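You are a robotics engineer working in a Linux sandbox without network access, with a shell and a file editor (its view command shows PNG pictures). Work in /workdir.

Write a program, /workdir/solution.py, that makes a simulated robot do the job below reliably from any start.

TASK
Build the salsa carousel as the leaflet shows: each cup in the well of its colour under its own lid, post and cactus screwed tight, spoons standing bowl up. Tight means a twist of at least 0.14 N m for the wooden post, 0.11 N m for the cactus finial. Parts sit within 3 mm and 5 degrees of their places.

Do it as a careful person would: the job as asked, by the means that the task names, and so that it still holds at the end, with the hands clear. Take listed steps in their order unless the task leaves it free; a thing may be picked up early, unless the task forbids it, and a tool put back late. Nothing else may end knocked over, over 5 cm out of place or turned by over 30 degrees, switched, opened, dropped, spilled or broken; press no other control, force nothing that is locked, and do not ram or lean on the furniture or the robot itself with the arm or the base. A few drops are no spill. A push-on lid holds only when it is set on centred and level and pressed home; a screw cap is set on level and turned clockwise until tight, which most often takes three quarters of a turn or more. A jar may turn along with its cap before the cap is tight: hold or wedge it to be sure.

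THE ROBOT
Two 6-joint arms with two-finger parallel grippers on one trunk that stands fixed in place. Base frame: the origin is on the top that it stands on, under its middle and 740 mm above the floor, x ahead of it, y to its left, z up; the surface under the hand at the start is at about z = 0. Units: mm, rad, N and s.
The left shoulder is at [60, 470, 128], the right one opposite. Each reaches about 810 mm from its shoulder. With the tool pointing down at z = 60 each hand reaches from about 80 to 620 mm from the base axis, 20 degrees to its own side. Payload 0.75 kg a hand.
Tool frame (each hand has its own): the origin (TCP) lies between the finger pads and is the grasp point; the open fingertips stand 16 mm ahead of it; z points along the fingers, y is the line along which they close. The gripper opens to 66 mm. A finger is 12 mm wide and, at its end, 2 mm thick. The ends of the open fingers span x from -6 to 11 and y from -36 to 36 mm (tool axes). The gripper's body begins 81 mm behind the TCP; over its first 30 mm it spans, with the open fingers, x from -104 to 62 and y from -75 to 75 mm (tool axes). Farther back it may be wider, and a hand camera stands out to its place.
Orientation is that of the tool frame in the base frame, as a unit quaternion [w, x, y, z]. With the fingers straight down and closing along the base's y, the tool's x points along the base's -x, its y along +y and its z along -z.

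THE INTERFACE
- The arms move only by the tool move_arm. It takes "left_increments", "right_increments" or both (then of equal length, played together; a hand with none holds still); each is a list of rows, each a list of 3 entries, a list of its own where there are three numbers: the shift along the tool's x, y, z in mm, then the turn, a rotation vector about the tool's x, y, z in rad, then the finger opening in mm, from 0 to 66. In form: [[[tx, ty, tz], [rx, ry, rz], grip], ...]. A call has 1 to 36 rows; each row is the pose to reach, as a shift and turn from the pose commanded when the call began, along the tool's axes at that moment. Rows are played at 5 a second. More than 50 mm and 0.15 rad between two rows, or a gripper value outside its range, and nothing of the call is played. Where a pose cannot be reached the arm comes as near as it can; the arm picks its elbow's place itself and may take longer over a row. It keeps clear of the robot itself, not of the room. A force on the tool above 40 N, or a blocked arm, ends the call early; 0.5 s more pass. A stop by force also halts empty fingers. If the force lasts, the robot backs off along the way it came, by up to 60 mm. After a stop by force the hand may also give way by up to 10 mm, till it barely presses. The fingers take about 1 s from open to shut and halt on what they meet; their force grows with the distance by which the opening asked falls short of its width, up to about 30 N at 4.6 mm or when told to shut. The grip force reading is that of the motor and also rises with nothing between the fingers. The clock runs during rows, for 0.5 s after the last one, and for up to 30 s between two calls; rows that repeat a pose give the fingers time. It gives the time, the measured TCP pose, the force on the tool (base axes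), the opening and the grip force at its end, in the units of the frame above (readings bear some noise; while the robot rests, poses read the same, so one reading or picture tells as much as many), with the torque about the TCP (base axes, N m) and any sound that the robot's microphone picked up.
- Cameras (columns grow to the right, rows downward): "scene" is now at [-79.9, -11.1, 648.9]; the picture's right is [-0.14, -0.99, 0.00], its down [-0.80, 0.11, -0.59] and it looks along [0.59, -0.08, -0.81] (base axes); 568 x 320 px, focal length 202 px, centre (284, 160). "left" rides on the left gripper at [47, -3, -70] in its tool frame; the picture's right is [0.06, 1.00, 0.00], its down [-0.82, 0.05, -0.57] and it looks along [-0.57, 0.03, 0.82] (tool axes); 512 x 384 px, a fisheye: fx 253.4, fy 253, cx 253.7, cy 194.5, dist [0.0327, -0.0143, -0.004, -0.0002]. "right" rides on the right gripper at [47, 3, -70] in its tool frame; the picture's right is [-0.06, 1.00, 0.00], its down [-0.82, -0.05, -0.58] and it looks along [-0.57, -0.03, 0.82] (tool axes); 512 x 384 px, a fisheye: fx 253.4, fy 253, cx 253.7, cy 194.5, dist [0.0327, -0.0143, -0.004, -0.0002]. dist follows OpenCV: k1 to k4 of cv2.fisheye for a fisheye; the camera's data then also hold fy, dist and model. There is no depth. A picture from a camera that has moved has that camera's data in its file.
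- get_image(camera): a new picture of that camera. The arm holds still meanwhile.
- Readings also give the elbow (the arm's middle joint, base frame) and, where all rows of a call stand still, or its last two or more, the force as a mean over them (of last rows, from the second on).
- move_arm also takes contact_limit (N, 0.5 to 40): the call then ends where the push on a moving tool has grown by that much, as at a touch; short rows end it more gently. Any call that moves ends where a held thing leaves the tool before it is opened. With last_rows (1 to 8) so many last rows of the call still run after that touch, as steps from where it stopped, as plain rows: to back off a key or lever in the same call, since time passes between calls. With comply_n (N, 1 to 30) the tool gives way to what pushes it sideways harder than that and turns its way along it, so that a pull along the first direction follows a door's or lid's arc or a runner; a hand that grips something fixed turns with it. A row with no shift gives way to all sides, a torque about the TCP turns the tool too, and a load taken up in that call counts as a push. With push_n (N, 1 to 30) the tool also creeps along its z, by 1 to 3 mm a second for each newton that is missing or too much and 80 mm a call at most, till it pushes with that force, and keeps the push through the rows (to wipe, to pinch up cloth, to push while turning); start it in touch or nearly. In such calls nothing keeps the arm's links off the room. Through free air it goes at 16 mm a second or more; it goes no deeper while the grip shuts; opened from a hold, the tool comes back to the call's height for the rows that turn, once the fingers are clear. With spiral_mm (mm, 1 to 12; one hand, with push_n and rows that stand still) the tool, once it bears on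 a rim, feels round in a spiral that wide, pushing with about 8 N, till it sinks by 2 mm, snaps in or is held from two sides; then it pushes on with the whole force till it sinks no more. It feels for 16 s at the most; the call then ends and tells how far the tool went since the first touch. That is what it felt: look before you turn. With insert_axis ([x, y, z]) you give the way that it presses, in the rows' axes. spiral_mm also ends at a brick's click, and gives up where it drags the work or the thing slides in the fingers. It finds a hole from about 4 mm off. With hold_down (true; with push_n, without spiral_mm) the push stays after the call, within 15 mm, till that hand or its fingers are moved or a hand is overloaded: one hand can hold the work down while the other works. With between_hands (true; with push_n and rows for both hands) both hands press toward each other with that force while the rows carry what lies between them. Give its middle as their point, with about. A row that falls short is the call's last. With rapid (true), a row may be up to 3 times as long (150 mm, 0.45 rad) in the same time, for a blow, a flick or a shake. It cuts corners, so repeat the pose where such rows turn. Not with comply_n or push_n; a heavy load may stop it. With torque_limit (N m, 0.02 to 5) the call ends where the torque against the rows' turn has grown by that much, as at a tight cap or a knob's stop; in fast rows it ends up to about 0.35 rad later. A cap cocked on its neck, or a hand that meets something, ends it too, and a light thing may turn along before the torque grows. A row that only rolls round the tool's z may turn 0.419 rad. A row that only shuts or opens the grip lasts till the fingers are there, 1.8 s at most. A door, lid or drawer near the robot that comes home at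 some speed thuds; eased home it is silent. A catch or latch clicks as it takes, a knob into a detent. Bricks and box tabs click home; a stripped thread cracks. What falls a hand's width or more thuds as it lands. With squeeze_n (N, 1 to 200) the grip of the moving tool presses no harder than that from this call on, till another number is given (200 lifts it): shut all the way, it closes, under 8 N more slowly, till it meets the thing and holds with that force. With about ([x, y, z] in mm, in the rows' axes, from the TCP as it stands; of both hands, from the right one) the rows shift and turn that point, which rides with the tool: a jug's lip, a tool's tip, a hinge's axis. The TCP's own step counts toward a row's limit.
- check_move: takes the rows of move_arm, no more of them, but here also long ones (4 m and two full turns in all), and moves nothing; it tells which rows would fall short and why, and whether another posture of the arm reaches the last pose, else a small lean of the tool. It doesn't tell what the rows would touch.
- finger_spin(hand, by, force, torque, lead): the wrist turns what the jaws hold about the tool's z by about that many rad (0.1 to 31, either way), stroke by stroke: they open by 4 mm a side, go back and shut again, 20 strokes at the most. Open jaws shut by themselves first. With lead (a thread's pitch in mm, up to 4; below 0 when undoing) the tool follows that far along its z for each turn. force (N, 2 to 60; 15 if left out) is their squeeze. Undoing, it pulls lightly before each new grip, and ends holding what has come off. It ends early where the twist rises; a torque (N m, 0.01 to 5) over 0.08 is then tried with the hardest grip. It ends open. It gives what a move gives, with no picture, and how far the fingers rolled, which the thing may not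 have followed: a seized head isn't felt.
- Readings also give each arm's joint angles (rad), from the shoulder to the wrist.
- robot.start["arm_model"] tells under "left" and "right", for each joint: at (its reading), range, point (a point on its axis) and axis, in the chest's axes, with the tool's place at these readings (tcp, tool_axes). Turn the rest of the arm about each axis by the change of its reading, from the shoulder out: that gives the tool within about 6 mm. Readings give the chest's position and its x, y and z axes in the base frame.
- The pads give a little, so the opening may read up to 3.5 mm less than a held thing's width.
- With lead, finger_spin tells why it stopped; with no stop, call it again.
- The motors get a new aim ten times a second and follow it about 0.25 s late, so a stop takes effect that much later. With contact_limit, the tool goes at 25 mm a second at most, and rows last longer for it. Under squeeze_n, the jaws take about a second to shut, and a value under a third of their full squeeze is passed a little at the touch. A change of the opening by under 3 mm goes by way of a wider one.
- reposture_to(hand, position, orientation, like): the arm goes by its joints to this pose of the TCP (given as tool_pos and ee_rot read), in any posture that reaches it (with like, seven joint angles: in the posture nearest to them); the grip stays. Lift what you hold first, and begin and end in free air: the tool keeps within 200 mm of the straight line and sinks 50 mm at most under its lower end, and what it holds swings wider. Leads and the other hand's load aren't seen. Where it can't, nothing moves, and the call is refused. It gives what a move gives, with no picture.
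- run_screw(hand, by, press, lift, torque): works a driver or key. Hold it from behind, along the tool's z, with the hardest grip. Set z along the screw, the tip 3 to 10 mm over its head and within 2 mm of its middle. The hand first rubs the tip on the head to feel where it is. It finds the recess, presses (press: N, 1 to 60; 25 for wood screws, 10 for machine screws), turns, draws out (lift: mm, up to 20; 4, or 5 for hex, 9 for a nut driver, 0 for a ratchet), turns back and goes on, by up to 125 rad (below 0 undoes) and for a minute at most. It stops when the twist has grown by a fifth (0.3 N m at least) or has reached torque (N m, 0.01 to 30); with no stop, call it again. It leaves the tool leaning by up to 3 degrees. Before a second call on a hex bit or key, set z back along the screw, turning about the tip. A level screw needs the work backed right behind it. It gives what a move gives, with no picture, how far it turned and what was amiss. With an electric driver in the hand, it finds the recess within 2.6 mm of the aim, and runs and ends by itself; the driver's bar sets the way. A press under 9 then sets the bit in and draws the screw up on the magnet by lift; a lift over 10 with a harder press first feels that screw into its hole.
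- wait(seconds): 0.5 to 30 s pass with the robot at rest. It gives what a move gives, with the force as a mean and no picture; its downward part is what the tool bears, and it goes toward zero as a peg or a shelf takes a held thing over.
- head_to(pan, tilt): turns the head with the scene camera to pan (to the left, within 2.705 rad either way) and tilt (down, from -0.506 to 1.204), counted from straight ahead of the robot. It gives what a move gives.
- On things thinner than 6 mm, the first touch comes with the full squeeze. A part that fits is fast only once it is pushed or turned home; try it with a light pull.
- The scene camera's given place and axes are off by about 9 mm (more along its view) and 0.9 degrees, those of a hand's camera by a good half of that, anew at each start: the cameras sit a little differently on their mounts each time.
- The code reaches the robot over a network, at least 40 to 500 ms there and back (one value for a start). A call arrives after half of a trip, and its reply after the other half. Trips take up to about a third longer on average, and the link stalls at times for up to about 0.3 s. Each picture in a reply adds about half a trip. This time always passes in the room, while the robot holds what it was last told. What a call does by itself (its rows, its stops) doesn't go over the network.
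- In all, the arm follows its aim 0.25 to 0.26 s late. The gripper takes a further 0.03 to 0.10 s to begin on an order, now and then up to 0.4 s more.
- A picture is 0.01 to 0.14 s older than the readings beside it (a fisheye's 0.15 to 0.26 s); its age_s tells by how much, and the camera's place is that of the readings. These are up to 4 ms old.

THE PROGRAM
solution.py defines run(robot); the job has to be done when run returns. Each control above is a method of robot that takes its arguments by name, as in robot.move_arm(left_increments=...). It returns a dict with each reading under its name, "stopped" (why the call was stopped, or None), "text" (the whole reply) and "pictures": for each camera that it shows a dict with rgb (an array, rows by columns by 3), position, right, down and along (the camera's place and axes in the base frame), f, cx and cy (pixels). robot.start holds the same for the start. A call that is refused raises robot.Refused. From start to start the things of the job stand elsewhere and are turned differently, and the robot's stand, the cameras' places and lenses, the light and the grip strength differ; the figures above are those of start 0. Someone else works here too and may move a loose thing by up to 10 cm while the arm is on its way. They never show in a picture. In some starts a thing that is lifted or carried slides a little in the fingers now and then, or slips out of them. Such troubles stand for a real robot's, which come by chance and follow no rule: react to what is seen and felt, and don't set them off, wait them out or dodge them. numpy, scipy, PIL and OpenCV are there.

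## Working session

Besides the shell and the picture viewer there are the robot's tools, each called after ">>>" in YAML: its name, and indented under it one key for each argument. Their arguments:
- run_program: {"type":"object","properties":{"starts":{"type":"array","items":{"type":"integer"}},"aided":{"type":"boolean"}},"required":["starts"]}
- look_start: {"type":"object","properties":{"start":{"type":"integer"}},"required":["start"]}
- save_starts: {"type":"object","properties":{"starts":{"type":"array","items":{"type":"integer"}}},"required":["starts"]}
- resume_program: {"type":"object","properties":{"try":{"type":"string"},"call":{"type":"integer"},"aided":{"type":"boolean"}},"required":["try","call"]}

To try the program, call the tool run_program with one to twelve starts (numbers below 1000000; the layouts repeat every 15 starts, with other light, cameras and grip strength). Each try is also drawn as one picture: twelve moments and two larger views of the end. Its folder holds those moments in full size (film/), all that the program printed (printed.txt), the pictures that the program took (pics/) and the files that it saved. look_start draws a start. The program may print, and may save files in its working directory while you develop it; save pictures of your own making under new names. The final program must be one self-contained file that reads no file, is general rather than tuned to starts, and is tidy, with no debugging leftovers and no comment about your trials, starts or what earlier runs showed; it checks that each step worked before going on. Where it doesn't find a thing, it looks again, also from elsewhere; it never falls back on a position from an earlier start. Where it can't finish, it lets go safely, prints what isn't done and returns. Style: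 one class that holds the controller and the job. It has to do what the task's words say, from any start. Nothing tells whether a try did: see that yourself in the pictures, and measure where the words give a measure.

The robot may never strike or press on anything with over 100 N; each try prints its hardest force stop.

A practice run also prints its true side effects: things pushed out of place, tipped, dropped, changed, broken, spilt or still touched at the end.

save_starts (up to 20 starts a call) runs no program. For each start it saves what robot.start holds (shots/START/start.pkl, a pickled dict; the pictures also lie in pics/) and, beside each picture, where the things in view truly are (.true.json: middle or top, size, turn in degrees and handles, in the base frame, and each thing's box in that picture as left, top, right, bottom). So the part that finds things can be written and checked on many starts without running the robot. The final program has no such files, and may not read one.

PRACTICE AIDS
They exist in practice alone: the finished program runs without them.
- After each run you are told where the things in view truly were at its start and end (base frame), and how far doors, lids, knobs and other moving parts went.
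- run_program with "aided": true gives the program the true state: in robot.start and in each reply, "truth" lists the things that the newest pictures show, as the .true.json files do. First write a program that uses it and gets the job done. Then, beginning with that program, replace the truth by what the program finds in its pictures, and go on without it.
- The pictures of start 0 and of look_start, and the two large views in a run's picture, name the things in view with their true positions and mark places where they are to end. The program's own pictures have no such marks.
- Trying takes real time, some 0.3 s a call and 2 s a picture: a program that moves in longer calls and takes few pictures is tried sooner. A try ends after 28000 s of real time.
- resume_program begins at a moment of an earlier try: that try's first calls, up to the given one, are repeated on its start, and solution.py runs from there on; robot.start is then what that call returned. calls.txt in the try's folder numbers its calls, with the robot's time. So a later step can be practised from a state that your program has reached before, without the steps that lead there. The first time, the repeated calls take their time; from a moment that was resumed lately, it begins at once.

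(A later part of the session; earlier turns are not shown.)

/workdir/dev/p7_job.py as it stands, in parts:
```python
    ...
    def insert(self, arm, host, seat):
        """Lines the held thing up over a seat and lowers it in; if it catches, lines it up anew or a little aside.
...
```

>>> run_program:
  starts: [1005,1006,1007,1008,1009,1010,1012,1013,1015,1017,1018,1019]

```text
start 1005: the program ran to its end; ended at 1506 s after 678 calls; force stops 0; side effects: none; picture: runs/025_start1005/film.png
truly, at the start (base frame, mm): carousel foot middle [268.0, 40.0, 39.0], turned 97.0 degrees; glide ring middle [393.0, 264.0, 4.0], turned -158.0 degrees; brass collar middle [331.0, 478.0, 4.0], turned -169.0 degrees; wooden turntable middle [172.0, 283.0, 17.0], turned 99.0 degrees; red salsa cup middle [95.0, -81.0, 23.0], turned 25.0 degrees; red cup lid middle [517.0, -318.0, 14.0], turned -129.0 degrees; yellow salsa cup middle [422.0, 46.0, 23.0], turned 105.0 degrees; yellow cup lid middle [131.0, -278.0, 14.0], turned -2.0 degrees; blue salsa cup middle [39.0, -251.0, 23.0], turned 28.0 degrees; blue cup lid middle [202.0, -159.0, 14.0], turned 60.0 degrees; green salsa cup middle [308.0, -225.0, 23.0], turned -127.0 degrees; green cup lid middle [246.0, -326.0, 14.0], turned -134.0 degrees; salsa spoon middle [441.0, -53.0, 66.0], turned -104.0 degrees; salsa spoon middle [429.0, -101.0, 66.0], turned -104.0 degrees; salsa spoon middle [416.0, -150.0, 66.0], turned -104.0 degrees; salsa spoon middle [404.0, -198.0, 66.0], turned -104.0 degrees
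truly, at the end (base frame, mm): brass collar middle [267.0, 40.0, 60.0], turned -163.0 degrees; wooden turntable middle [266.0, 40.0, 39.0], turned 172.0 degrees; red salsa cup middle [226.0, 95.0, 55.0], turned 76.0 degrees; red cup lid middle [227.0, 95.0, 86.0], turned -3.0 degrees; yellow salsa cup middle [212.0, 0.0, 55.0], turned 111.0 degrees; yellow cup lid middle [212.0, 0.0, 86.0], turned -41.0 degrees; blue salsa cup middle [307.0, -14.0, 55.0], turned 63.0 degrees; blue cup lid middle [307.0, -13.0, 86.0], turned 126.0 degrees; green salsa cup middle [321.0, 81.0, 55.0], turned -45.0 degrees; green cup lid middle [322.0, 80.0, 86.0], turned -142.0 degrees; salsa spoon middle [181.0, 53.0, 90.0], turned -99.0 degrees; salsa spoon middle [278.0, 126.0, 90.0], turned -7.0 degrees; salsa spoon middle [254.0, -45.0, 90.0], turned -9.0 degrees; salsa spoon middle [352.0, 28.0, 90.0], turned -98.0 degrees; wooden post middle [267.0, 41.0, 107.0], turned 48.0 degrees; cactus finial middle [267.0, 41.0, 171.0], turned 99.0 degrees
Setback: the turntable does not show where it was.
The carousel is built.

start 1006: the program ran to its end; ended at 1748 s after 790 calls; force stops 0; side effects: none; picture: runs/025_start1006/film.png
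truly, at the start (base frame, mm): carousel foot middle [331.0, 73.0, 39.0], turned 169.0 degrees; glide ring middle [339.0, 501.0, 4.0], turned 4.0 degrees; brass collar middle [147.0, 114.0, 4.0], turned 0.0 degrees; wooden turntable middle [284.0, 300.0, 17.0], turned -76.0 degrees; red salsa cup middle [272.0, -307.0, 23.0], turned -168.0 degrees; red cup lid middle [333.0, -187.0, 14.0], turned 33.0 degrees; yellow salsa cup middle [139.0, -59.0, 23.0], turned -171.0 degrees; yellow cup lid middle [263.0, -458.0, 14.0], turned -168.0 degrees; blue salsa cup middle [168.0, -364.0, 23.0], turned 0.0 degrees; blue cup lid middle [312.0, -63.0, 14.0], turned -102.0 degrees; green salsa cup middle [34.0, -228.0, 23.0], turned -99.0 degrees; green cup lid middle [373.0, -401.0, 14.0], turned 157.0 degrees; salsa spoon middle [426.0, -91.0, 66.0], turned -80.0 degrees; salsa spoon middle [435.0, -140.0, 66.0], turned -80.0 degrees; salsa spoon middle [443.0, -189.0, 66.0], turned -80.0 degrees; salsa spoon middle [452.0, -238.0, 66.0], turned -80.0 degrees
truly, at the end (base frame, mm): brass collar middle [329.0, 73.0, 60.0], turned -123.0 degrees; wooden turntable middle [329.0, 73.0, 39.0], turned 124.0 degrees; red salsa cup middle [341.0, 138.0, 55.0], turned 33.0 degrees; red cup lid middle [340.0, 137.0, 86.0], turned -51.0 degrees; yellow salsa cup middle [263.0, 84.0, 55.0], turned 120.0 degrees; yellow cup lid middle [264.0, 83.0, 86.0], turned -119.0 degrees; blue salsa cup middle [318.0, 6.0, 55.0], turned 77.0 degrees; blue cup lid middle [318.0, 6.0, 86.0], turned 114.0 degrees; green salsa cup middle [396.0, 60.0, 55.0], turned -134.0 degrees; green cup lid middle [396.0, 59.0, 86.0], turned -111.0 degrees; salsa spoon middle [378.0, 1.0, 90.0], turned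 34.0 degrees; salsa spoon middle [258.0, 24.0, 90.0], turned -55.0 degrees; salsa spoon middle [400.0, 122.0, 90.0], turned 124.0 degrees; salsa spoon middle [280.0, 143.0, 90.0], turned -147.0 degrees; wooden post middle [329.0, 73.0, 107.0], turned -13.0 degrees; cactus finial middle [329.0, 73.0, 171.0], turned -41.0 degrees
The carousel is built.

start 1007: the program ran to its end; ended at 1880 s after 736 calls; force stops 0; side effects: none; picture: runs/025_start1007/film.png
truly, at the start (base frame, mm): carousel foot middle [260.0, 58.0, 39.0], turned -175.0 degrees; glide ring middle [427.0, 167.0, 4.0], turned 9.0 degrees; brass collar middle [364.0, 461.0, 4.0], turned -101.0 degrees; wooden turntable middle [245.0, 272.0, 17.0], turned 85.0 degrees; red salsa cup middle [117.0, -318.0, 23.0], turned 85.0 degrees; red cup lid middle [313.0, -311.0, 14.0], turned -122.0 degrees; yellow salsa cup middle [209.0, -178.0, 23.0], turned -19.0 degrees; yellow cup lid middle [46.0, -141.0, 14.0], turned 80.0 degrees; blue salsa cup middle [343.0, -454.0, 23.0], turned 13.0 degrees; blue cup lid middle [433.0, -30.0, 14.0], turned -167.0 degrees; green salsa cup middle [210.0, -338.0, 23.0], turned 33.0 degrees; green cup lid middle [111.0, 39.0, 14.0], turned 3.0 degrees; salsa spoon middle [435.0, -118.0, 66.0], turned -96.0 degrees; salsa spoon middle [430.0, -168.0, 66.0], turned -96.0 degrees; salsa spoon middle [424.0, -218.0, 66.0], turned -96.0 degrees; salsa spoon middle [419.0, -268.0, 66.0], turned -96.0 degrees
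truly, at the end (base frame, mm): brass collar middle [253.0, 59.0, 60.0], turned 180.0 degrees; wooden turntable middle [253.0, 59.0, 39.0], turned 69.0 degrees; red salsa cup middle [314.0, 86.0, 55.0], turned -107.0 degrees; red cup lid middle [314.0, 86.0, 86.0], turned -158.0 degrees; yellow salsa cup middle [227.0, 120.0, 55.0], turned -24.0 degrees; yellow cup lid middle [228.0, 120.0, 86.0], turned 74.0 degrees; blue salsa cup middle [192.0, 32.0, 55.0], turned 83.0 degrees; blue cup lid middle [192.0, 33.0, 86.0], turned 156.0 degrees; green salsa cup middle [279.0, -2.0, 55.0], turned 116.0 degrees; green cup lid middle [279.0, -1.0, 86.0], turned -48.0 degrees; salsa spoon middle [285.0, 140.0, 90.0], turned 159.0 degrees; salsa spoon middle [173.0, 90.0, 90.0], turned -111.0 degrees; salsa spoon middle [333.0, 28.0, 90.0], turned -112.0 degrees; salsa spoon middle [222.0, -21.0, 90.0], turned -20.0 degrees; wooden post middle [253.0, 59.0, 107.0], turned -27.0 degrees; cactus finial middle [253.0, 59.0, 171.0], turned 15.0 degrees
The carousel is built.

start 1008: the program ran to its end; ended at 1604 s after 650 calls; force stops 0; side effects: none; picture: runs/025_start1008/film.png
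truly, at the start (base frame, mm): carousel foot middle [180.0, 29.0, 39.0], turned -80.0 degrees; glide ring middle [308.0, 205.0, 4.0], turned 100.0 degrees; brass collar middle [233.0, 362.0, 4.0], turned -147.0 degrees; wooden turntable middle [42.0, 251.0, 17.0], turned -82.0 degrees; red salsa cup middle [468.0, -318.0, 23.0], turned 94.0 degrees; red cup lid middle [252.0, -200.0, 14.0], turned 72.0 degrees; yellow salsa cup middle [316.0, -93.0, 23.0], turned -4.0 degrees; yellow cup lid middle [201.0, -306.0, 14.0], turned 65.0 degrees; blue salsa cup middle [91.0, -110.0, 23.0], turned 130.0 degrees; blue cup lid middle [322.0, 11.0, 14.0], turned 38.0 degrees; green salsa cup middle [240.0, -434.0, 23.0], turned 7.0 degrees; green cup lid middle [95.0, -330.0, 14.0], turned 151.0 degrees; salsa spoon middle [395.0, -122.0, 66.0], turned -91.0 degrees; salsa spoon middle [395.0, -172.0, 66.0], turned -91.0 degrees; salsa spoon middle [394.0, -222.0, 66.0], turned -91.0 degrees; salsa spoon middle [393.0, -272.0, 66.0], turned -91.0 degrees
truly, at the end (base frame, mm): brass collar middle [180.0, 30.0, 60.0], turned 174.0 degrees; wooden turntable middle [180.0, 30.0, 39.0], turned -74.0 degrees; red salsa cup middle [148.0, -29.0, 55.0], turned -160.0 degrees; red cup lid middle [148.0, -29.0, 86.0], turned 73.0 degrees; yellow salsa cup middle [238.0, -3.0, 55.0], turned -140.0 degrees; yellow cup lid middle [238.0, -2.0, 86.0], turned 37.0 degrees; blue salsa cup middle [213.0, 88.0, 55.0], turned 115.0 degrees; blue cup lid middle [213.0, 89.0, 86.0], turned -7.0 degrees; green salsa cup middle [122.0, 62.0, 55.0], turned 98.0 degrees; green cup lid middle [122.0, 63.0, 86.0], turned 62.0 degrees; salsa spoon middle [156.0, 113.0, 90.0], turned -162.0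 degrees; salsa spoon middle [263.0, 54.0, 90.0], turned -73.0 degrees; salsa spoon middle [97.0, 6.0, 90.0], turned -74.0 degrees; salsa spoon middle [204.0, -53.0, 90.0], turned -164.0 degrees; wooden post middle [180.0, 30.0, 107.0], turned 79.0 degrees; cactus finial middle [180.0, 30.0, 171.0], turned 117.0 degrees
The carousel is built.

start 1009: the program ran to its end; ended at 1773 s after 758 calls; force stops 0; side effects: none; picture: runs/025_start1009/film.png
truly, at the start (base frame, mm): carousel foot middle [409.0, 6.0, 39.0], turned -170.0 degrees; glide ring middle [267.0, 403.0, 4.0], turned -63.0 degrees; brass collar middle [312.0, 262.0, 4.0], turned -152.0 degrees; wooden turntable middle [124.0, 206.0, 17.0], turned -108.0 degrees; red salsa cup middle [204.0, -430.0, 23.0], turned 175.0 degrees; red cup lid middle [247.0, -106.0, 14.0], turned 117.0 degrees; yellow salsa cup middle [228.0, 6.0, 23.0], turned -141.0 degrees; yellow cup lid middle [322.0, -495.0, 14.0], turned -77.0 degrees; blue salsa cup middle [480.0, -382.0, 23.0], turned 23.0 degrees; blue cup lid middle [290.0, -254.0, 14.0], turned -171.0 degrees; green salsa cup middle [187.0, -214.0, 23.0], turned -169.0 degrees; green cup lid middle [119.0, -80.0, 14.0], turned 79.0 degrees; salsa spoon middle [375.0, -179.0, 66.0], turned -82.0 degrees; salsa spoon middle [382.0, -229.0, 66.0], turned -82.0 degrees; salsa spoon middle [389.0, -278.0, 66.0], turned -82.0 degrees; salsa spoon middle [396.0, -328.0, 66.0], turned -82.0 degrees
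truly, at the end (base frame, mm): brass collar middle [372.0, 53.0, 60.0], turned 39.0 degrees; wooden turntable middle [372.0, 53.0, 39.0], turned 121.0 degrees; red salsa cup middle [387.0, 118.0, 55.0], turned -168.0 degrees; red cup lid middle [386.0, 117.0, 86.0], turned -30.0 degrees; yellow salsa cup middle [306.0, 68.0, 55.0], turned 85.0 degrees; yellow cup lid middle [307.0, 67.0, 86.0], turned 31.0 degrees; blue salsa cup middle [357.0, -12.0, 55.0], turned 131.0 degrees; blue cup lid middle [358.0, -13.0, 86.0], turned 148.0 degrees; green salsa cup middle [438.0, 38.0, 55.0], turned -90.0 degrees; green cup lid middle [439.0, 38.0, 86.0], turned -22.0 degrees; salsa spoon middle [417.0, -20.0, 90.0], turned -149.0 degrees; salsa spoon middle [298.0, 8.0, 90.0], turned 120.0 degrees; salsa spoon middle [445.0, 98.0, 90.0], turned 120.0 degrees; salsa spoon middle [327.0, 127.0, 90.0], turned 30.0 degrees; wooden post middle [372.0, 53.0, 107.0], turned -171.0 degrees; cactus finial middle [372.0, 53.0, 171.0], turned -134.0 degrees
The carousel is built.

start 1010: the program ran to its end; ended at 1859 s after 799 calls; force stops 0; side effects: none; picture: runs/025_start1010/film.png
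truly, at the start (base frame, mm): carousel foot middle [310.0, 28.0, 39.0], turned -89.0 degrees; glide ring middle [399.0, 318.0, 4.0], turned -144.0 degrees; brass collar middle [254.0, 422.0, 4.0], turned -113.0 degrees; wooden turntable middle [126.0, 255.0, 17.0], turned 162.0 degrees; red salsa cup middle [235.0, -340.0, 23.0], turned 157.0 degrees; red cup lid middle [506.0, -357.0, 14.0], turned 151.0 degrees; yellow salsa cup middle [139.0, 36.0, 23.0], turned -120.0 degrees; yellow cup lid middle [23.0, -260.0, 14.0], turned 168.0 degrees; blue salsa cup middle [399.0, -438.0, 23.0], turned -165.0 degrees; blue cup lid middle [446.0, 56.0, 14.0], turned 81.0 degrees; green salsa cup middle [158.0, -114.0, 23.0], turned 77.0 degrees; green cup lid middle [200.0, -254.0, 14.0], turned -165.0 degrees; salsa spoon middle [344.0, -163.0, 66.0], turned -75.0 degrees; salsa spoon middle [357.0, -212.0, 66.0], turned -75.0 degrees; salsa spoon middle [370.0, -260.0, 66.0], turned -75.0 degrees; salsa spoon middle [382.0, -308.0, 66.0], turned -75.0 degrees
truly, at the end (base frame, mm): brass collar middle [306.0, 29.0, 60.0], turned 73.0 degrees; wooden turntable middle [307.0, 29.0, 39.0], turned 83.0 degrees; red salsa cup middle [360.0, 71.0, 55.0], turned -105.0 degrees; red cup lid middle [360.0, 71.0, 86.0], turned 99.0 degrees; yellow salsa cup middle [265.0, 81.0, 55.0], turned 144.0 degrees; yellow cup lid middle [266.0, 81.0, 86.0], turned 72.0 degrees; blue salsa cup middle [254.0, -12.0, 55.0], turned -169.0 degrees; blue cup lid middle [253.0, -13.0, 86.0], turned 89.0 degrees; green salsa cup middle [348.0, -23.0, 55.0], turned -5.0 degrees; green cup lid middle [348.0, -22.0, 86.0], turned -82.0 degrees; salsa spoon middle [392.0, 19.0, 90.0],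 turned -100.0 degrees; salsa spoon middle [317.0, 115.0, 90.0], turned 172.0 degrees; salsa spoon middle [296.0, -56.0, 90.0], turned 173.0 degrees; salsa spoon middle [222.0, 39.0, 90.0], turned -98.0 degrees; wooden post middle [307.0, 29.0, 107.0], turned -125.0 degrees; cactus finial middle [307.0, 29.0, 171.0], turned -165.0 degrees
Setback: the fingers did not close on the cactus.
Setback: the fingers did not close on the cactus.
Setback: the fingers did not close on the cactus.
The carousel is built.

start 1012: the program ran to its end; ended at 1596 s after 735 calls; force stops 0; side effects: none; picture: runs/025_start1012/film.png
truly, at the start (base frame, mm): carousel foot middle [295.0, 60.0, 39.0], turned -90.0 degrees; glide ring middle [264.0, 550.0, 4.0], turned -117.0 degrees; brass collar middle [515.0, 483.0, 4.0], turned -11.0 degrees; wooden turntable middle [252.0, 318.0, 17.0], turned 16.0 degrees; red salsa cup middle [122.0, 59.0, 23.0], turned 151.0 degrees; red cup lid middle [430.0, -10.0, 14.0], turned 134.0 degrees; yellow salsa cup middle [306.0, -414.0, 23.0], turned 84.0 degrees; yellow cup lid middle [64.0, -145.0, 14.0], turned 19.0 degrees; blue salsa cup middle [24.0, -281.0, 23.0], turned 94.0 degrees; blue cup lid middle [345.0, -69.0, 14.0], turned 94.0 degrees; green salsa cup middle [242.0, -327.0, 23.0], turned 71.0 degrees; green cup lid middle [237.0, -181.0, 14.0], turned 59.0 degrees; salsa spoon middle [362.0, -160.0, 66.0], turned -85.0 degrees; salsa spoon middle [367.0, -210.0, 66.0], turned -85.0 degrees; salsa spoon middle [371.0, -260.0, 66.0], turned -85.0 degrees; salsa spoon middle [376.0, -309.0, 66.0], turned -85.0 degrees
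truly, at the end (base frame, mm): brass collar middle [292.0, 61.0, 60.0], turned 90.0 degrees; wooden turntable middle [292.0, 61.0, 39.0], turned 163.0 degrees; red salsa cup middle [262.0, 121.0, 55.0], turned -18.0 degrees; red cup lid middle [263.0, 120.0, 86.0], turned -81.0 degrees; yellow salsa cup middle [232.0, 31.0, 55.0], turned 110.0 degrees; yellow cup lid middle [232.0, 31.0, 86.0], turned 45.0 degrees; blue salsa cup middle [322.0, 2.0, 55.0], turned 76.0 degrees; blue cup lid middle [321.0, 2.0, 86.0], turned 120.0 degrees; green salsa cup middle [353.0, 92.0, 55.0], turned -128.0 degrees; green cup lid middle [353.0, 91.0, 86.0], turned -140.0 degrees; salsa spoon middle [210.0, 87.0, 90.0], turned -106.0 degrees; salsa spoon middle [318.0, 144.0, 90.0], turned -16.0 degrees; salsa spoon middle [267.0, -21.0, 90.0], turned -18.0 degrees; salsa spoon middle [375.0, 35.0, 90.0], turned -106.0 degrees; wooden post middle [293.0, 61.0, 107.0], turned 47.0 degrees; cactus finial middle [293.0, 61.0, 171.0], turned -96.0 degrees
The carousel is built.

start 1013: the program ran to its end; ended at 1610 s after 717 calls; force stops 0; side effects: none; picture: runs/025_start1013/film.png
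truly, at the start (base frame, mm): carousel foot middle [281.0, -23.0, 39.0], turned -100.0 degrees; glide ring middle [438.0, 65.0, 4.0], turned 15.0 degrees; brass collar middle [243.0, 422.0, 4.0], turned -72.0 degrees; wooden turntable middle [220.0, 199.0, 17.0], turned 97.0 degrees; red salsa cup middle [195.0, -346.0, 23.0], turned -147.0 degrees; red cup lid middle [405.0, -545.0, 14.0], turned 12.0 degrees; yellow salsa cup middle [290.0, -403.0, 23.0], turned -151.0 degrees; yellow cup lid middle [258.0, -510.0, 14.0], turned -1.0 degrees; blue salsa cup middle [572.0, -312.0, 23.0], turned 22.0 degrees; blue cup lid middle [100.0, -34.0, 14.0], turned -66.0 degrees; green salsa cup middle [424.0, -99.0, 23.0], turned -91.0 degrees; green cup lid middle [150.0, -116.0, 14.0], turned 178.0 degrees; salsa spoon middle [409.0, -215.0, 66.0], turned -101.0 degrees; salsa spoon middle [399.0, -264.0, 66.0], turned -101.0 degrees; salsa spoon middle [390.0, -313.0, 66.0], turned -101.0 degrees; salsa spoon middle [380.0, -362.0, 66.0], turned -101.0 degrees
truly, at the end (base frame, mm): brass collar middle [282.0, -24.0, 60.0], turned -76.0 degrees; wooden turntable middle [282.0, -24.0, 39.0], turned 133.0 degrees; red salsa cup middle [286.0, 44.0, 55.0], turned 30.0 degrees; red cup lid middle [286.0, 44.0, 86.0], turned 128.0 degrees; yellow salsa cup middle [215.0, -22.0, 55.0], turned 41.0 degrees; yellow cup lid middle [215.0, -23.0, 86.0], turned 131.0 degrees; blue salsa cup middle [279.0, -91.0, 55.0], turned -130.0 degrees; blue cup lid middle [278.0, -90.0, 86.0], turned 53.0 degrees; green salsa cup middle [349.0, -28.0, 55.0], turned -20.0 degrees; green cup lid middle [350.0, -28.0, 86.0], turned 175.0 degrees; salsa spoon middle [224.0, 40.0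, 90.0], turned -136.0 degrees; salsa spoon middle [346.0, 34.0, 90.0], turned -48.0 degrees; salsa spoon middle [219.0, -82.0, 90.0], turned -47.0 degrees; salsa spoon middle [340.0, -88.0, 90.0], turned -137.0 degrees; wooden post middle [281.0, -24.0, 107.0], turned -101.0 degrees; cactus finial middle [281.0, -24.0, 171.0], turned -29.0 degrees
The carousel is built.

start 1015: the program ran to its end; ended at 2066 s after 805 calls; force stops 0; side effects: none; picture: runs/025_start1015/film.png
truly, at the start (base frame, mm): carousel foot middle [283.0, -44.0, 39.0], turned -87.0 degrees; glide ring middle [460.0, -31.0, 4.0], turned 175.0 degrees; brass collar middle [396.0, 481.0, 4.0], turned 61.0 degrees; wooden turntable middle [168.0, 191.0, 17.0], turned -24.0 degrees; red salsa cup middle [310.0, -323.0, 23.0], turned -159.0 degrees; red cup lid middle [350.0, -521.0, 14.0], turned 106.0 degrees; yellow salsa cup middle [24.0, -203.0, 23.0], turned 118.0 degrees; yellow cup lid middle [189.0, -556.0, 14.0], turned -82.0 degrees; blue salsa cup middle [146.0, -232.0, 23.0], turned -77.0 degrees; blue cup lid middle [98.0, -4.0, 14.0], turned -107.0 degrees; green salsa cup middle [425.0, -114.0, 23.0], turned -59.0 degrees; green cup lid middle [563.0, -389.0, 14.0], turned -56.0 degrees; salsa spoon middle [427.0, -228.0, 66.0], turned -101.0 degrees; salsa spoon middle [417.0, -277.0, 66.0], turned -101.0 degrees; salsa spoon middle [407.0, -326.0, 66.0], turned -101.0 degrees; salsa spoon middle [397.0, -375.0, 66.0], turned -101.0 degrees
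truly, at the end (base frame, mm): brass collar middle [282.0, -44.0, 60.0], turned -75.0 degrees; wooden turntable middle [282.0, -44.0, 39.0], turned -96.0 degrees; red salsa cup middle [230.0, -86.0, 55.0], turned 30.0 degrees; red cup lid middle [230.0, -85.0, 86.0], turned 115.0 degrees; yellow salsa cup middle [325.0, -95.0, 55.0], turned 8.0 degrees; yellow cup lid middle [326.0, -95.0, 86.0], turned -147.0 degrees; blue salsa cup middle [333.0, -2.0, 55.0], turned -157.0 degrees; blue cup lid middle [334.0, -2.0, 86.0], turned -127.0 degrees; green salsa cup middle [239.0, 8.0, 55.0], turned -80.0 degrees; green cup lid middle [240.0, 9.0, 86.0], turned -62.0 degrees; salsa spoon middle [368.0, -53.0, 90.0], turned 85.0 degrees; salsa spoon middle [291.0, 41.0, 90.0], turned 174.0 degrees; salsa spoon middle [274.0, -130.0, 90.0], turned 175.0 degrees; salsa spoon middle [197.0, -36.0, 90.0], turned 84.0 degrees; wooden post middle [282.0, -45.0, 107.0], turned 8.0 degrees; cactus finial middle [282.0, -45.0, 171.0], turned 124.0 degrees
The carousel is built.

start 1017: the program ran to its end; ended at 1692 s after 699 calls; force stops 0; side effects: none; picture: runs/025_start1017/film.png
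truly, at the start (base frame, mm): carousel foot middle [277.0, -53.0, 39.0], turned -97.0 degrees; glide ring middle [400.0, 88.0, 4.0], turned -65.0 degrees; brass collar middle [354.0, 475.0, 4.0], turned 174.0 degrees; wooden turntable middle [159.0, 160.0, 17.0], turned -91.0 degrees; red salsa cup middle [339.0, -459.0, 23.0], turned 165.0 degrees; red cup lid middle [429.0, -111.0, 14.0], turned 1.0 degrees; yellow salsa cup middle [236.0, -202.0, 23.0], turned 174.0 degrees; yellow cup lid middle [219.0, -454.0, 14.0], turned -171.0 degrees; blue salsa cup middle [86.0, -323.0, 23.0], turned 95.0 degrees; blue cup lid middle [516.0, -268.0, 14.0], turned -13.0 degrees; green salsa cup middle [124.0, -112.0, 23.0], turned 93.0 degrees; green cup lid middle [404.0, -571.0, 14.0], turned 19.0 degrees; salsa spoon middle [397.0, -233.0, 66.0], turned -94.0 degrees; salsa spoon middle [393.0, -282.0, 66.0], turned -94.0 degrees; salsa spoon middle [390.0, -332.0, 66.0], turned -94.0 degrees; salsa spoon middle [387.0, -382.0, 66.0], turned -94.0 degrees
truly, at the end (base frame, mm): brass collar middle [278.0, -52.0, 60.0], turned 114.0 degrees; wooden turntable middle [278.0, -52.0, 39.0], turned -74.0 degrees; red salsa cup middle [246.0, -109.0, 55.0], turned -30.0 degrees; red cup lid middle [246.0, -108.0, 86.0], turned -13.0 degrees; yellow salsa cup middle [335.0, -85.0, 55.0], turned 128.0 degrees; yellow cup lid middle [335.0, -84.0, 86.0], turned -142.0 degrees; blue salsa cup middle [312.0, 6.0, 55.0], turned 81.0 degrees; blue cup lid middle [312.0, 7.0, 86.0], turned 48.0 degrees; green salsa cup middle [220.0, -18.0, 55.0], turned 140.0 degrees; green cup lid middle [221.0, -18.0, 86.0], turned 95.0 degrees; salsa spoon middle [254.0, 31.0, 90.0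], turned -164.0 degrees; salsa spoon middle [361.0, -28.0, 90.0], turned -75.0 degrees; salsa spoon middle [195.0, -75.0, 90.0], turned -75.0 degrees; salsa spoon middle [301.0, -134.0, 90.0], turned -164.0 degrees; wooden post middle [278.0, -52.0, 107.0], turned -44.0 degrees; cactus finial middle [278.0, -52.0, 171.0], turned -169.0 degrees
The carousel is built.

start 1018: the program ran to its end; ended at 1807 s after 711 calls; force stops 0; side effects: none; picture: runs/025_start1018/film.png
truly, at the start (base frame, mm): carousel foot middle [147.0, 132.0, 39.0], turned 118.0 degrees; glide ring middle [560.0, 341.0, 4.0], turned -49.0 degrees; brass collar middle [397.0, 590.0, 4.0], turned 17.0 degrees; wooden turntable middle [270.0, 422.0, 17.0], turned -173.0 degrees; red salsa cup middle [310.0, 55.0, 23.0], turned -92.0 degrees; red cup lid middle [171.0, -309.0, 14.0], turned -88.0 degrees; yellow salsa cup middle [60.0, -318.0, 23.0], turned -146.0 degrees; yellow cup lid middle [355.0, -430.0, 14.0], turned 59.0 degrees; blue salsa cup middle [205.0, -467.0, 23.0], turned 169.0 degrees; blue cup lid middle [180.0, -42.0, 14.0], turned 60.0 degrees; green salsa cup middle [271.0, -292.0, 23.0], turned -83.0 degrees; green cup lid middle [493.0, -260.0, 14.0], turned 106.0 degrees; salsa spoon middle [384.0, -125.0, 66.0], turned -101.0 degrees; salsa spoon middle [375.0, -174.0, 66.0], turned -101.0 degrees; salsa spoon middle [365.0, -223.0, 66.0], turned -101.0 degrees; salsa spoon middle [356.0, -272.0, 66.0], turned -101.0 degrees
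truly, at the end (base frame, mm): brass collar middle [147.0, 132.0, 60.0], turned -14.0 degrees; wooden turntable middle [147.0, 132.0, 39.0], turned 23.0 degrees; red salsa cup middle [208.0, 107.0, 55.0], turned 158.0 degrees; red cup lid middle [207.0, 108.0, 86.0], turned -19.0 degrees; yellow salsa cup middle [170.0, 194.0, 55.0], turned -26.0 degrees; yellow cup lid middle [169.0, 193.0, 86.0], turned -97.0 degrees; blue salsa cup middle [84.0, 155.0, 55.0], turned 14.0 degrees; blue cup lid middle [83.0, 155.0, 86.0], turned -35.0 degrees; green salsa cup middle [121.0, 70.0, 55.0], turned -90.0 degrees; green cup lid middle [121.0, 70.0, 86.0], turned 84.0 degrees; salsa spoon middle [226.0, 166.0, 90.0], turned 113.0 degrees; salsa spoon middle [181.0, 53.0, 90.0], turned -159.0 degrees; salsa spoon middle [112.0, 211.0, 90.0], turned -158.0 degrees; salsa spoon middle [67.0, 98.0, 90.0], turned 114.0 degrees; wooden post middle [147.0, 132.0, 107.0], turned -132.0 degrees; cactus finial middle [147.0, 132.0, 171.0], turned 77.0 degrees
Setback: the fingers did not close on the collar.
Setback: the collar does not show where it was.
Setback: the cactus does not show where it was.
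The carousel is built.

start 1019: the program ran to its end; ended at 1785 s after 747 calls; force stops 0; side effects: none; picture: runs/025_start1019/film.png
truly, at the start (base frame, mm): carousel foot middle [294.0, 37.0, 39.0], turned 125.0 degrees; glide ring middle [439.0, 223.0, 4.0], turned -5.0 degrees; brass collar middle [182.0, 466.0, 4.0], turned 90.0 degrees; wooden turntable middle [256.0, 299.0, 17.0], turned 112.0 degrees; red salsa cup middle [88.0, -178.0, 23.0], turned -90.0 degrees; red cup lid middle [521.0, -242.0, 14.0], turned 52.0 degrees; yellow salsa cup middle [92.0, -59.0, 23.0], turned -63.0 degrees; yellow cup lid middle [334.0, -348.0, 14.0], turned -87.0 degrees; blue salsa cup middle [132.0, -328.0, 23.0], turned 47.0 degrees; blue cup lid middle [95.0, 78.0, 14.0], turned 163.0 degrees; green salsa cup middle [322.0, -110.0, 23.0], turned -5.0 degrees; green cup lid middle [297.0, -218.0, 14.0], turned 18.0 degrees; salsa spoon middle [420.0, -129.0, 66.0], turned -88.0 degrees; salsa spoon middle [422.0, -179.0, 66.0], turned -88.0 degrees; salsa spoon middle [423.0, -229.0, 66.0], turned -88.0 degrees; salsa spoon middle [425.0, -279.0, 66.0], turned -88.0 degrees
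truly, at the end (base frame, mm): brass collar middle [294.0, 36.0, 60.0], turned 40.0 degrees; wooden turntable middle [294.0, 36.0, 39.0], turned 160.0 degrees; red salsa cup middle [267.0, 98.0, 55.0], turned 26.0 degrees; red cup lid middle [266.0, 99.0, 86.0], turned 47.0 degrees; yellow salsa cup middle [233.0, 9.0, 55.0], turned -23.0 degrees; yellow cup lid middle [233.0, 10.0, 86.0], turned 28.0 degrees; blue salsa cup middle [321.0, -25.0, 55.0], turned 101.0 degrees; blue cup lid middle [320.0, -25.0, 86.0], turned -97.0 degrees; green salsa cup middle [355.0, 63.0, 55.0], turned 63.0 degrees; green cup lid middle [355.0, 63.0, 86.0], turned 55.0 degrees; salsa spoon middle [213.0, 66.0, 90.0], turned -110.0 degrees; salsa spoon middle [324.0, 117.0, 90.0], turned -21.0 degrees; salsa spoon middle [265.0, -44.0, 90.0], turned -21.0 degrees; salsa spoon middle [375.0, 6.0, 90.0], turned -113.0 degrees; wooden post middle [294.0, 37.0, 107.0], turned -130.0 degrees; cactus finial middle [294.0, 37.0, 171.0], turned -144.0 degrees
Setback: the cactus sits askew on its thread.
The carousel is built.
```

```bash
cd /workdir/runs; cp ../solution.py ../dev/final_025.py; mkdir -p ../dev/bak7; cp ../dev/p*.py ../dev/bak7/; ls 025_start1010 025_start1010/film; ls 025_start1010/pics | wc -l; sed -n '1,4p;500,506p' 025_start1010/calls.txt | cut -c1-260
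```

```text
025_start1010:
calls.txt
film
film.png
pics
printed.txt
solution.py

025_start1010/film:
00_0s.png
01_62s.png
02_118s.png
03_168s.png
04_271s.png
05_426s.png
06_663s.png
07_871s.png
08_1075s.png
09_1257s.png
10_1556s.png
11_1859s.png
392
1 1.5 s move_arm
2 1.6 s get_image
3 4.7 s move_arm
4 4.9 s get_image
500 1122.1 s move_arm
501 1122.3 s get_image
502 1124.4 s move_arm
503 1124.6 s get_image
504 1128.4 s move_arm
505 1131.3 s move_arm
506 1134.7 s move_arm
```

View /workdir/runs/025_start1010/film.png

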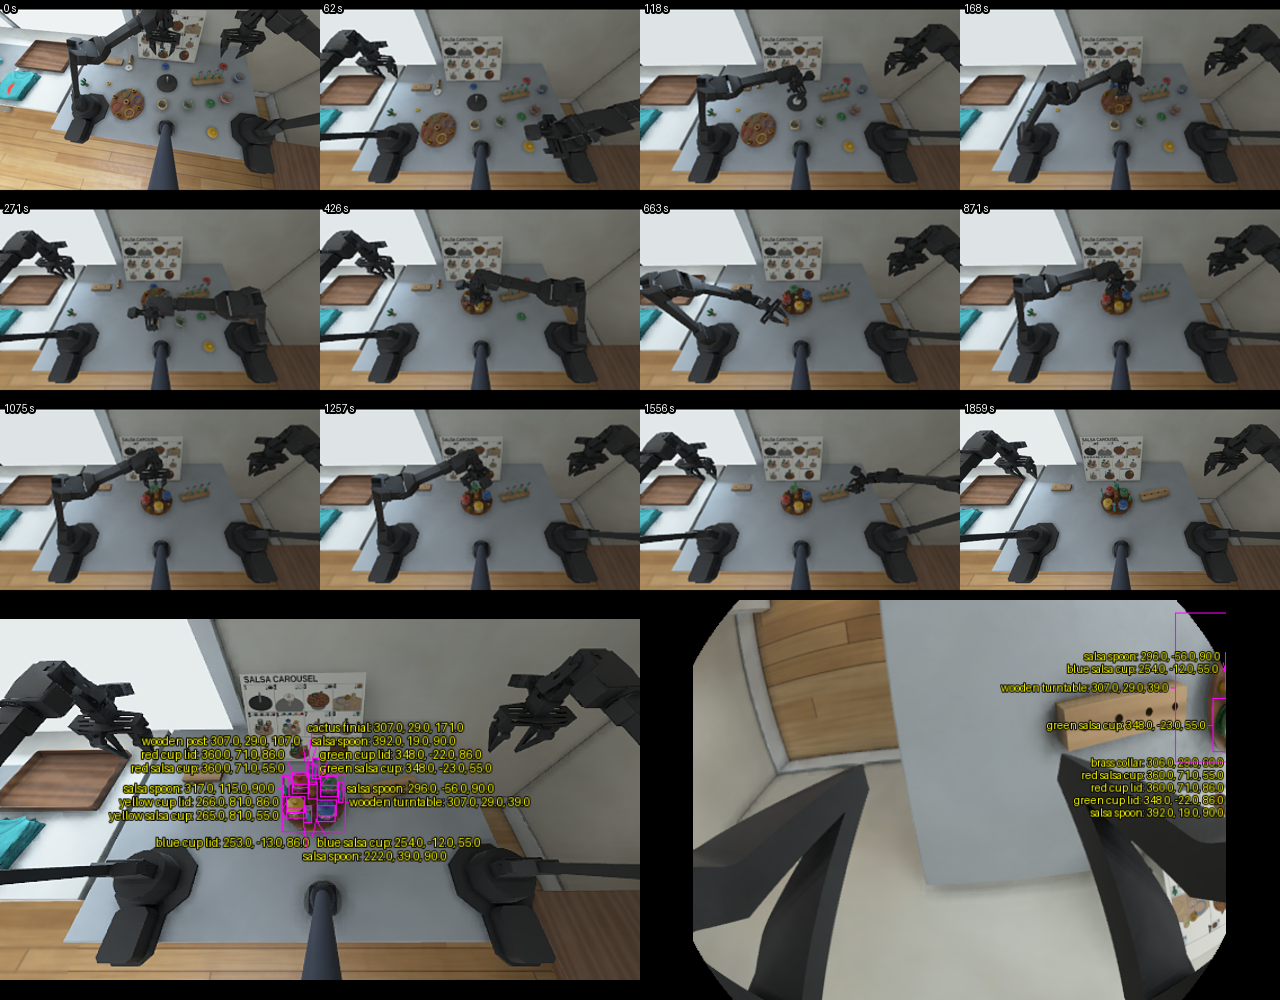

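```bash
cd /workdir/runs; cat > /tmp/sh.py <<'E'
import cv2,glob,os,sys,numpy as np
def pics(r): return sorted(glob.glob(f'/workdir/runs/{r}/pics/*.png'),key=lambda f:int(os.path.basename(f).split('_')[0]))
def grid(items,cols,s,out):
    T=[]
    for f,l in items:
        im=cv2.resize(cv2.imread(f),(int(512*s),int(384*s)),interpolation=cv2.INTER_AREA); cv2.putText(im,l,(3,14),0,.5,(0,255,255),1); T.append(im)
    T+=[T[0]*0]*(-len(T)%cols); cv2.imwrite(out,np.vstack([np.hstack(T[i:i+cols]) for i in range(0,len(T),cols)]))
def timed(r):
    C=[l.split() for l in open(f'/workdir/runs/{r}/calls.txt') if 'get_image' in l]; P=pics(r); P=P[len(P)-len(C):]
    return [(f,int(c[0]),float(c[1])) for f,c in zip(P,C)]
if __name__=='__main__':
    if sys.argv[1]=='last': grid([(pics(os.path.basename(d))[-1],d[-4:]) for d in sorted(glob.glob(f'/workdir/runs/{sys.argv[2]}_*'))],4,.75,'/tmp/a.png')
    else: grid([(f,f'{n} {t:.0f}s') for f,n,t in timed(sys.argv[1]) if float(sys.argv[2])<=t<=float(sys.argv[3])],7,.44,sys.argv[4])
E
python3 /tmp/sh.py last 025; python3 /tmp/sh.py 025_start1010 985 1420 /tmp/b.png
```

```text
(no output)
```

View /tmp/a.png

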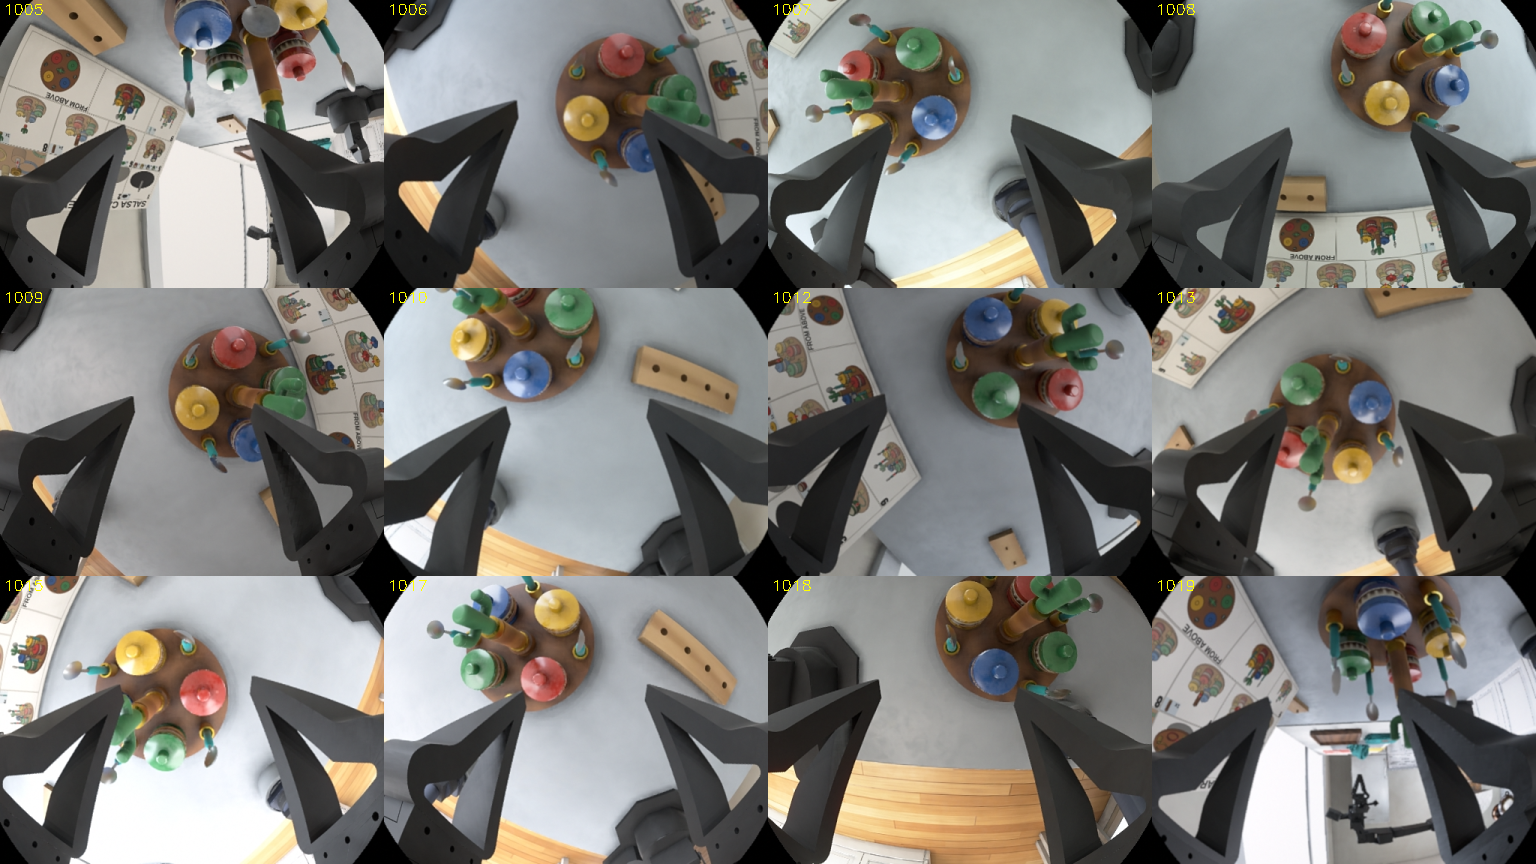

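View /tmp/b.png

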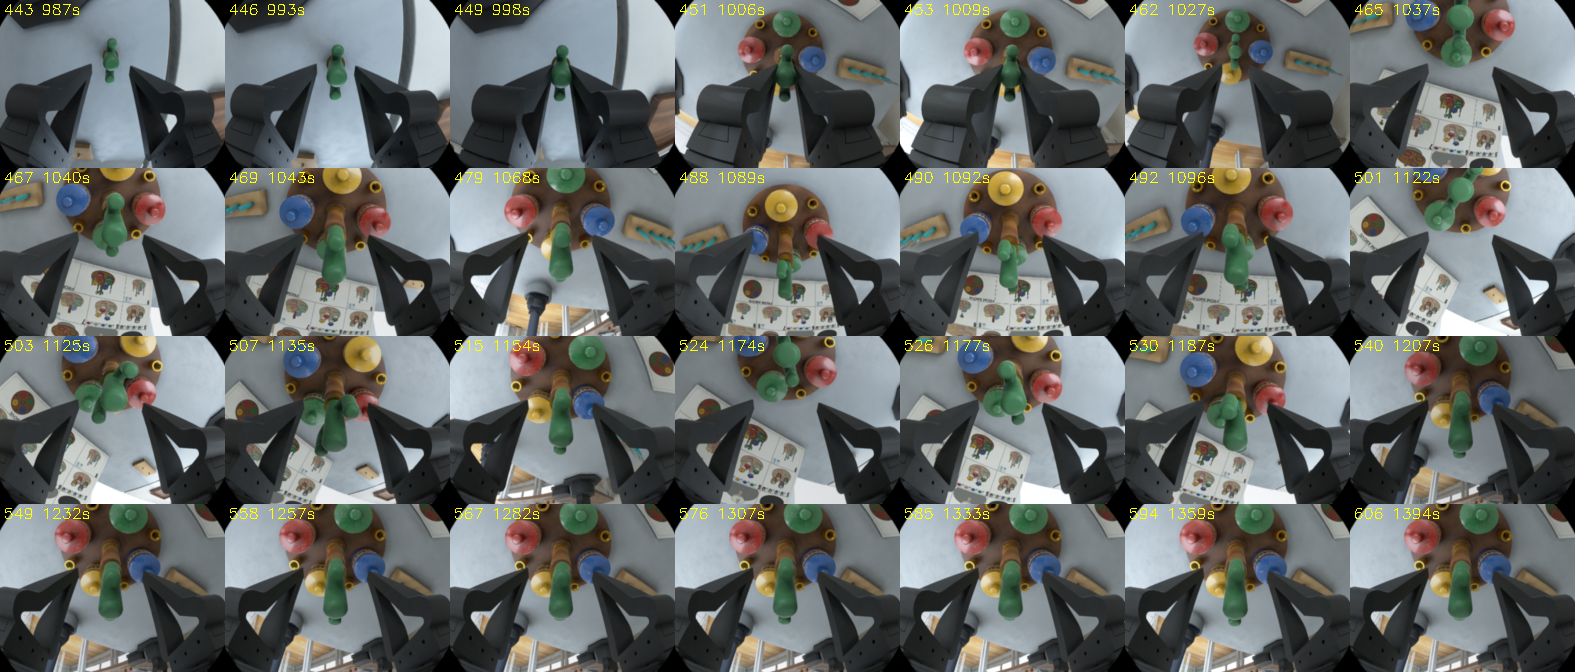

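```bash
cd /workdir/runs; ls -d 0*/ | cut -c1-3 | uniq -c | tr -s ' \n' ' '; echo; for f in 0*/dev.txt; do awk -v f=${f%/dev.txt} '/left the tool|slipped out/{p=1} p&&/LOSE/{print f,$0; p=0}' $f; done | awk '{print $NF}' | sort | uniq -c | sort -rn; echo; cat 02[1345]*/printed.txt | grep Setback | sed -E 's/(red|green|blue|yellow|first|second|third|fourth|left|right) //g; s/row [0-9]+//' | cut -c1-90 | sort | uniq -c | sort -rn | head -30; for r in 1019 1018 1005; do python3 - <<E
import sys; sys.path.insert(0,'/tmp')
from sh import *
print($r,[(n,round(t)) for f,n,t in timed('025_start$r')][::6])
E
done
```

```text
 1 002 1 003 1 004 1 005 12 007 1 008 1 009 4 010 1 011 1 012 4 013 4 014 4 015 4 016 4 017 8 018 12 019 1 020 12 021 1 022 12 023 12 024 12 025 
     12 cup
      7 post
      5 lid
      3 cactus
      2 turntable
      1 collar

     12 Setback: the arm was stopped: stopped in  (hand): the held thing the tool; the commanded p
      9 Setback: the cactus does not show where it was.
      5 Setback: the fingers did not close on the cactus.
      3 Setback: the turntable is not where it was.
      2 Setback: the ring does not show where it was.
      2 Setback: the cup does not show where it was.
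      2 Setback: the collar does not show where it was.
      2 Setback: the arm was stopped: stopped in  (hand): the force on the tool passed its limit a
      1 Setback: the turntable is not in the hand as it should be.
      1 Setback: the turntable does not show where it was.
      1 Setback: the post is not in the hand as it should be.
      1 Setback: the post does not sit in its place.
      1 Setback: the post does not go into its place.
      1 Setback: the post does not get tight.
      1 Setback: the lid does not show where it was.
      1 Setback: the fingers did not close on the collar.
      1 Setback: the collar has slipped out of the fingers.
      1 Setback: the cactus sits askew on its thread.
      1 Setback: the cactus has slipped out of the fingers.
      1 Setback: the arm finds no clear way.
      1 Setback: no grasp takes the post to its place.
      1 Setback: a pose is beyond the arm.
1019 [(2, 2), (16, 38), (32, 80), (47, 115), (71, 162), (96, 214), (112, 244), (133, 290), (151, 324), (168, 353), (182, 387), (205, 438), (224, 475), (245, 518), (262, 550), (279, 586), (299, 626), (313, 655), (347, 737), (404, 898), (431, 963), (454, 1008), (469, 1040), (496, 1099), (552, 1258), (612, 1425), (628, 1466), (647, 1505), (669, 1554), (690, 1607), (708, 1656), (729, 1714), (746, 1778)]
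1018 [(2, 2), (16, 38), (30, 79), (59, 144), (73, 174), (99, 237), (120, 280), (134, 313), (152, 354), (171, 391), (190, 435), (210, 485), (229, 526), (247, 560), (263, 601), (281, 641), (302, 685), (322, 730), (376, 898), (416, 1014), (436, 1059), (456, 1098), (503, 1235), (557, 1402), (591, 1488), (609, 1528), (629, 1576), (648, 1627), (667, 1675), (686, 1719), (701, 1771)]
1005 [(2, 2), (17, 40), (32, 74), (55, 115), (68, 139), (91, 180), (110, 220), (129, 257), (152, 310), (174, 350), (188, 383), (209, 421), (226, 450), (243, 481), (262, 512), (277, 545), (300, 595), (323, 637), (380, 792), (409, 862), (432, 906), (488, 1058), (548, 1209), (564, 1246), (584, 1284), (603, 1316), (624, 1365), (642, 1410), (663, 1460), (677, 1500)]
```

```bash
cd /workdir/runs; python3 /tmp/sh.py 025_start1019 950 1450 /tmp/a.png; python3 /tmp/sh.py 025_start1018 190 285 /tmp/b.png; for f in 0*/dev.txt; do awk -v f=${f%/dev.txt} '/left the tool|slipped out/{p=1} p&&/LOSE/{printf "%s %s %s; ", f,$1,$NF; p=0}' $f; done
```

```text
014_start43 [263] lid; 015_start36 [315] post; 015_start36 [367] post; 015_start45 [360] post; 015_start45 [456] post; 015_start45 [503] post; 015_start58 [365] post; 016_start60 [140] cup; 018_start44 [286] lid; 018_start46 [267] lid; 018_start48 [133] cup; 019_start78 [68] turntable; 019_start80 [561] lid; 019_start83 [311] cup; 019_start87 [123] cup; 021_start88 [185] cup; 021_start88 [491] cactus; 021_start88 [555] cactus; 021_start89 [255] lid; 021_start93 [154] cup; 023_start118 [418] cactus; 023_start133 [158] cup; 023_start133 [413] cup; 023_start133 [461] cup; 023_start133 [518] post; 023_start133 [953] cup; 023_start133 [1361] cup; 024_start170 [156] cup; 024_start177 [68] turntable; 024_start177 [107] collar; 
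```

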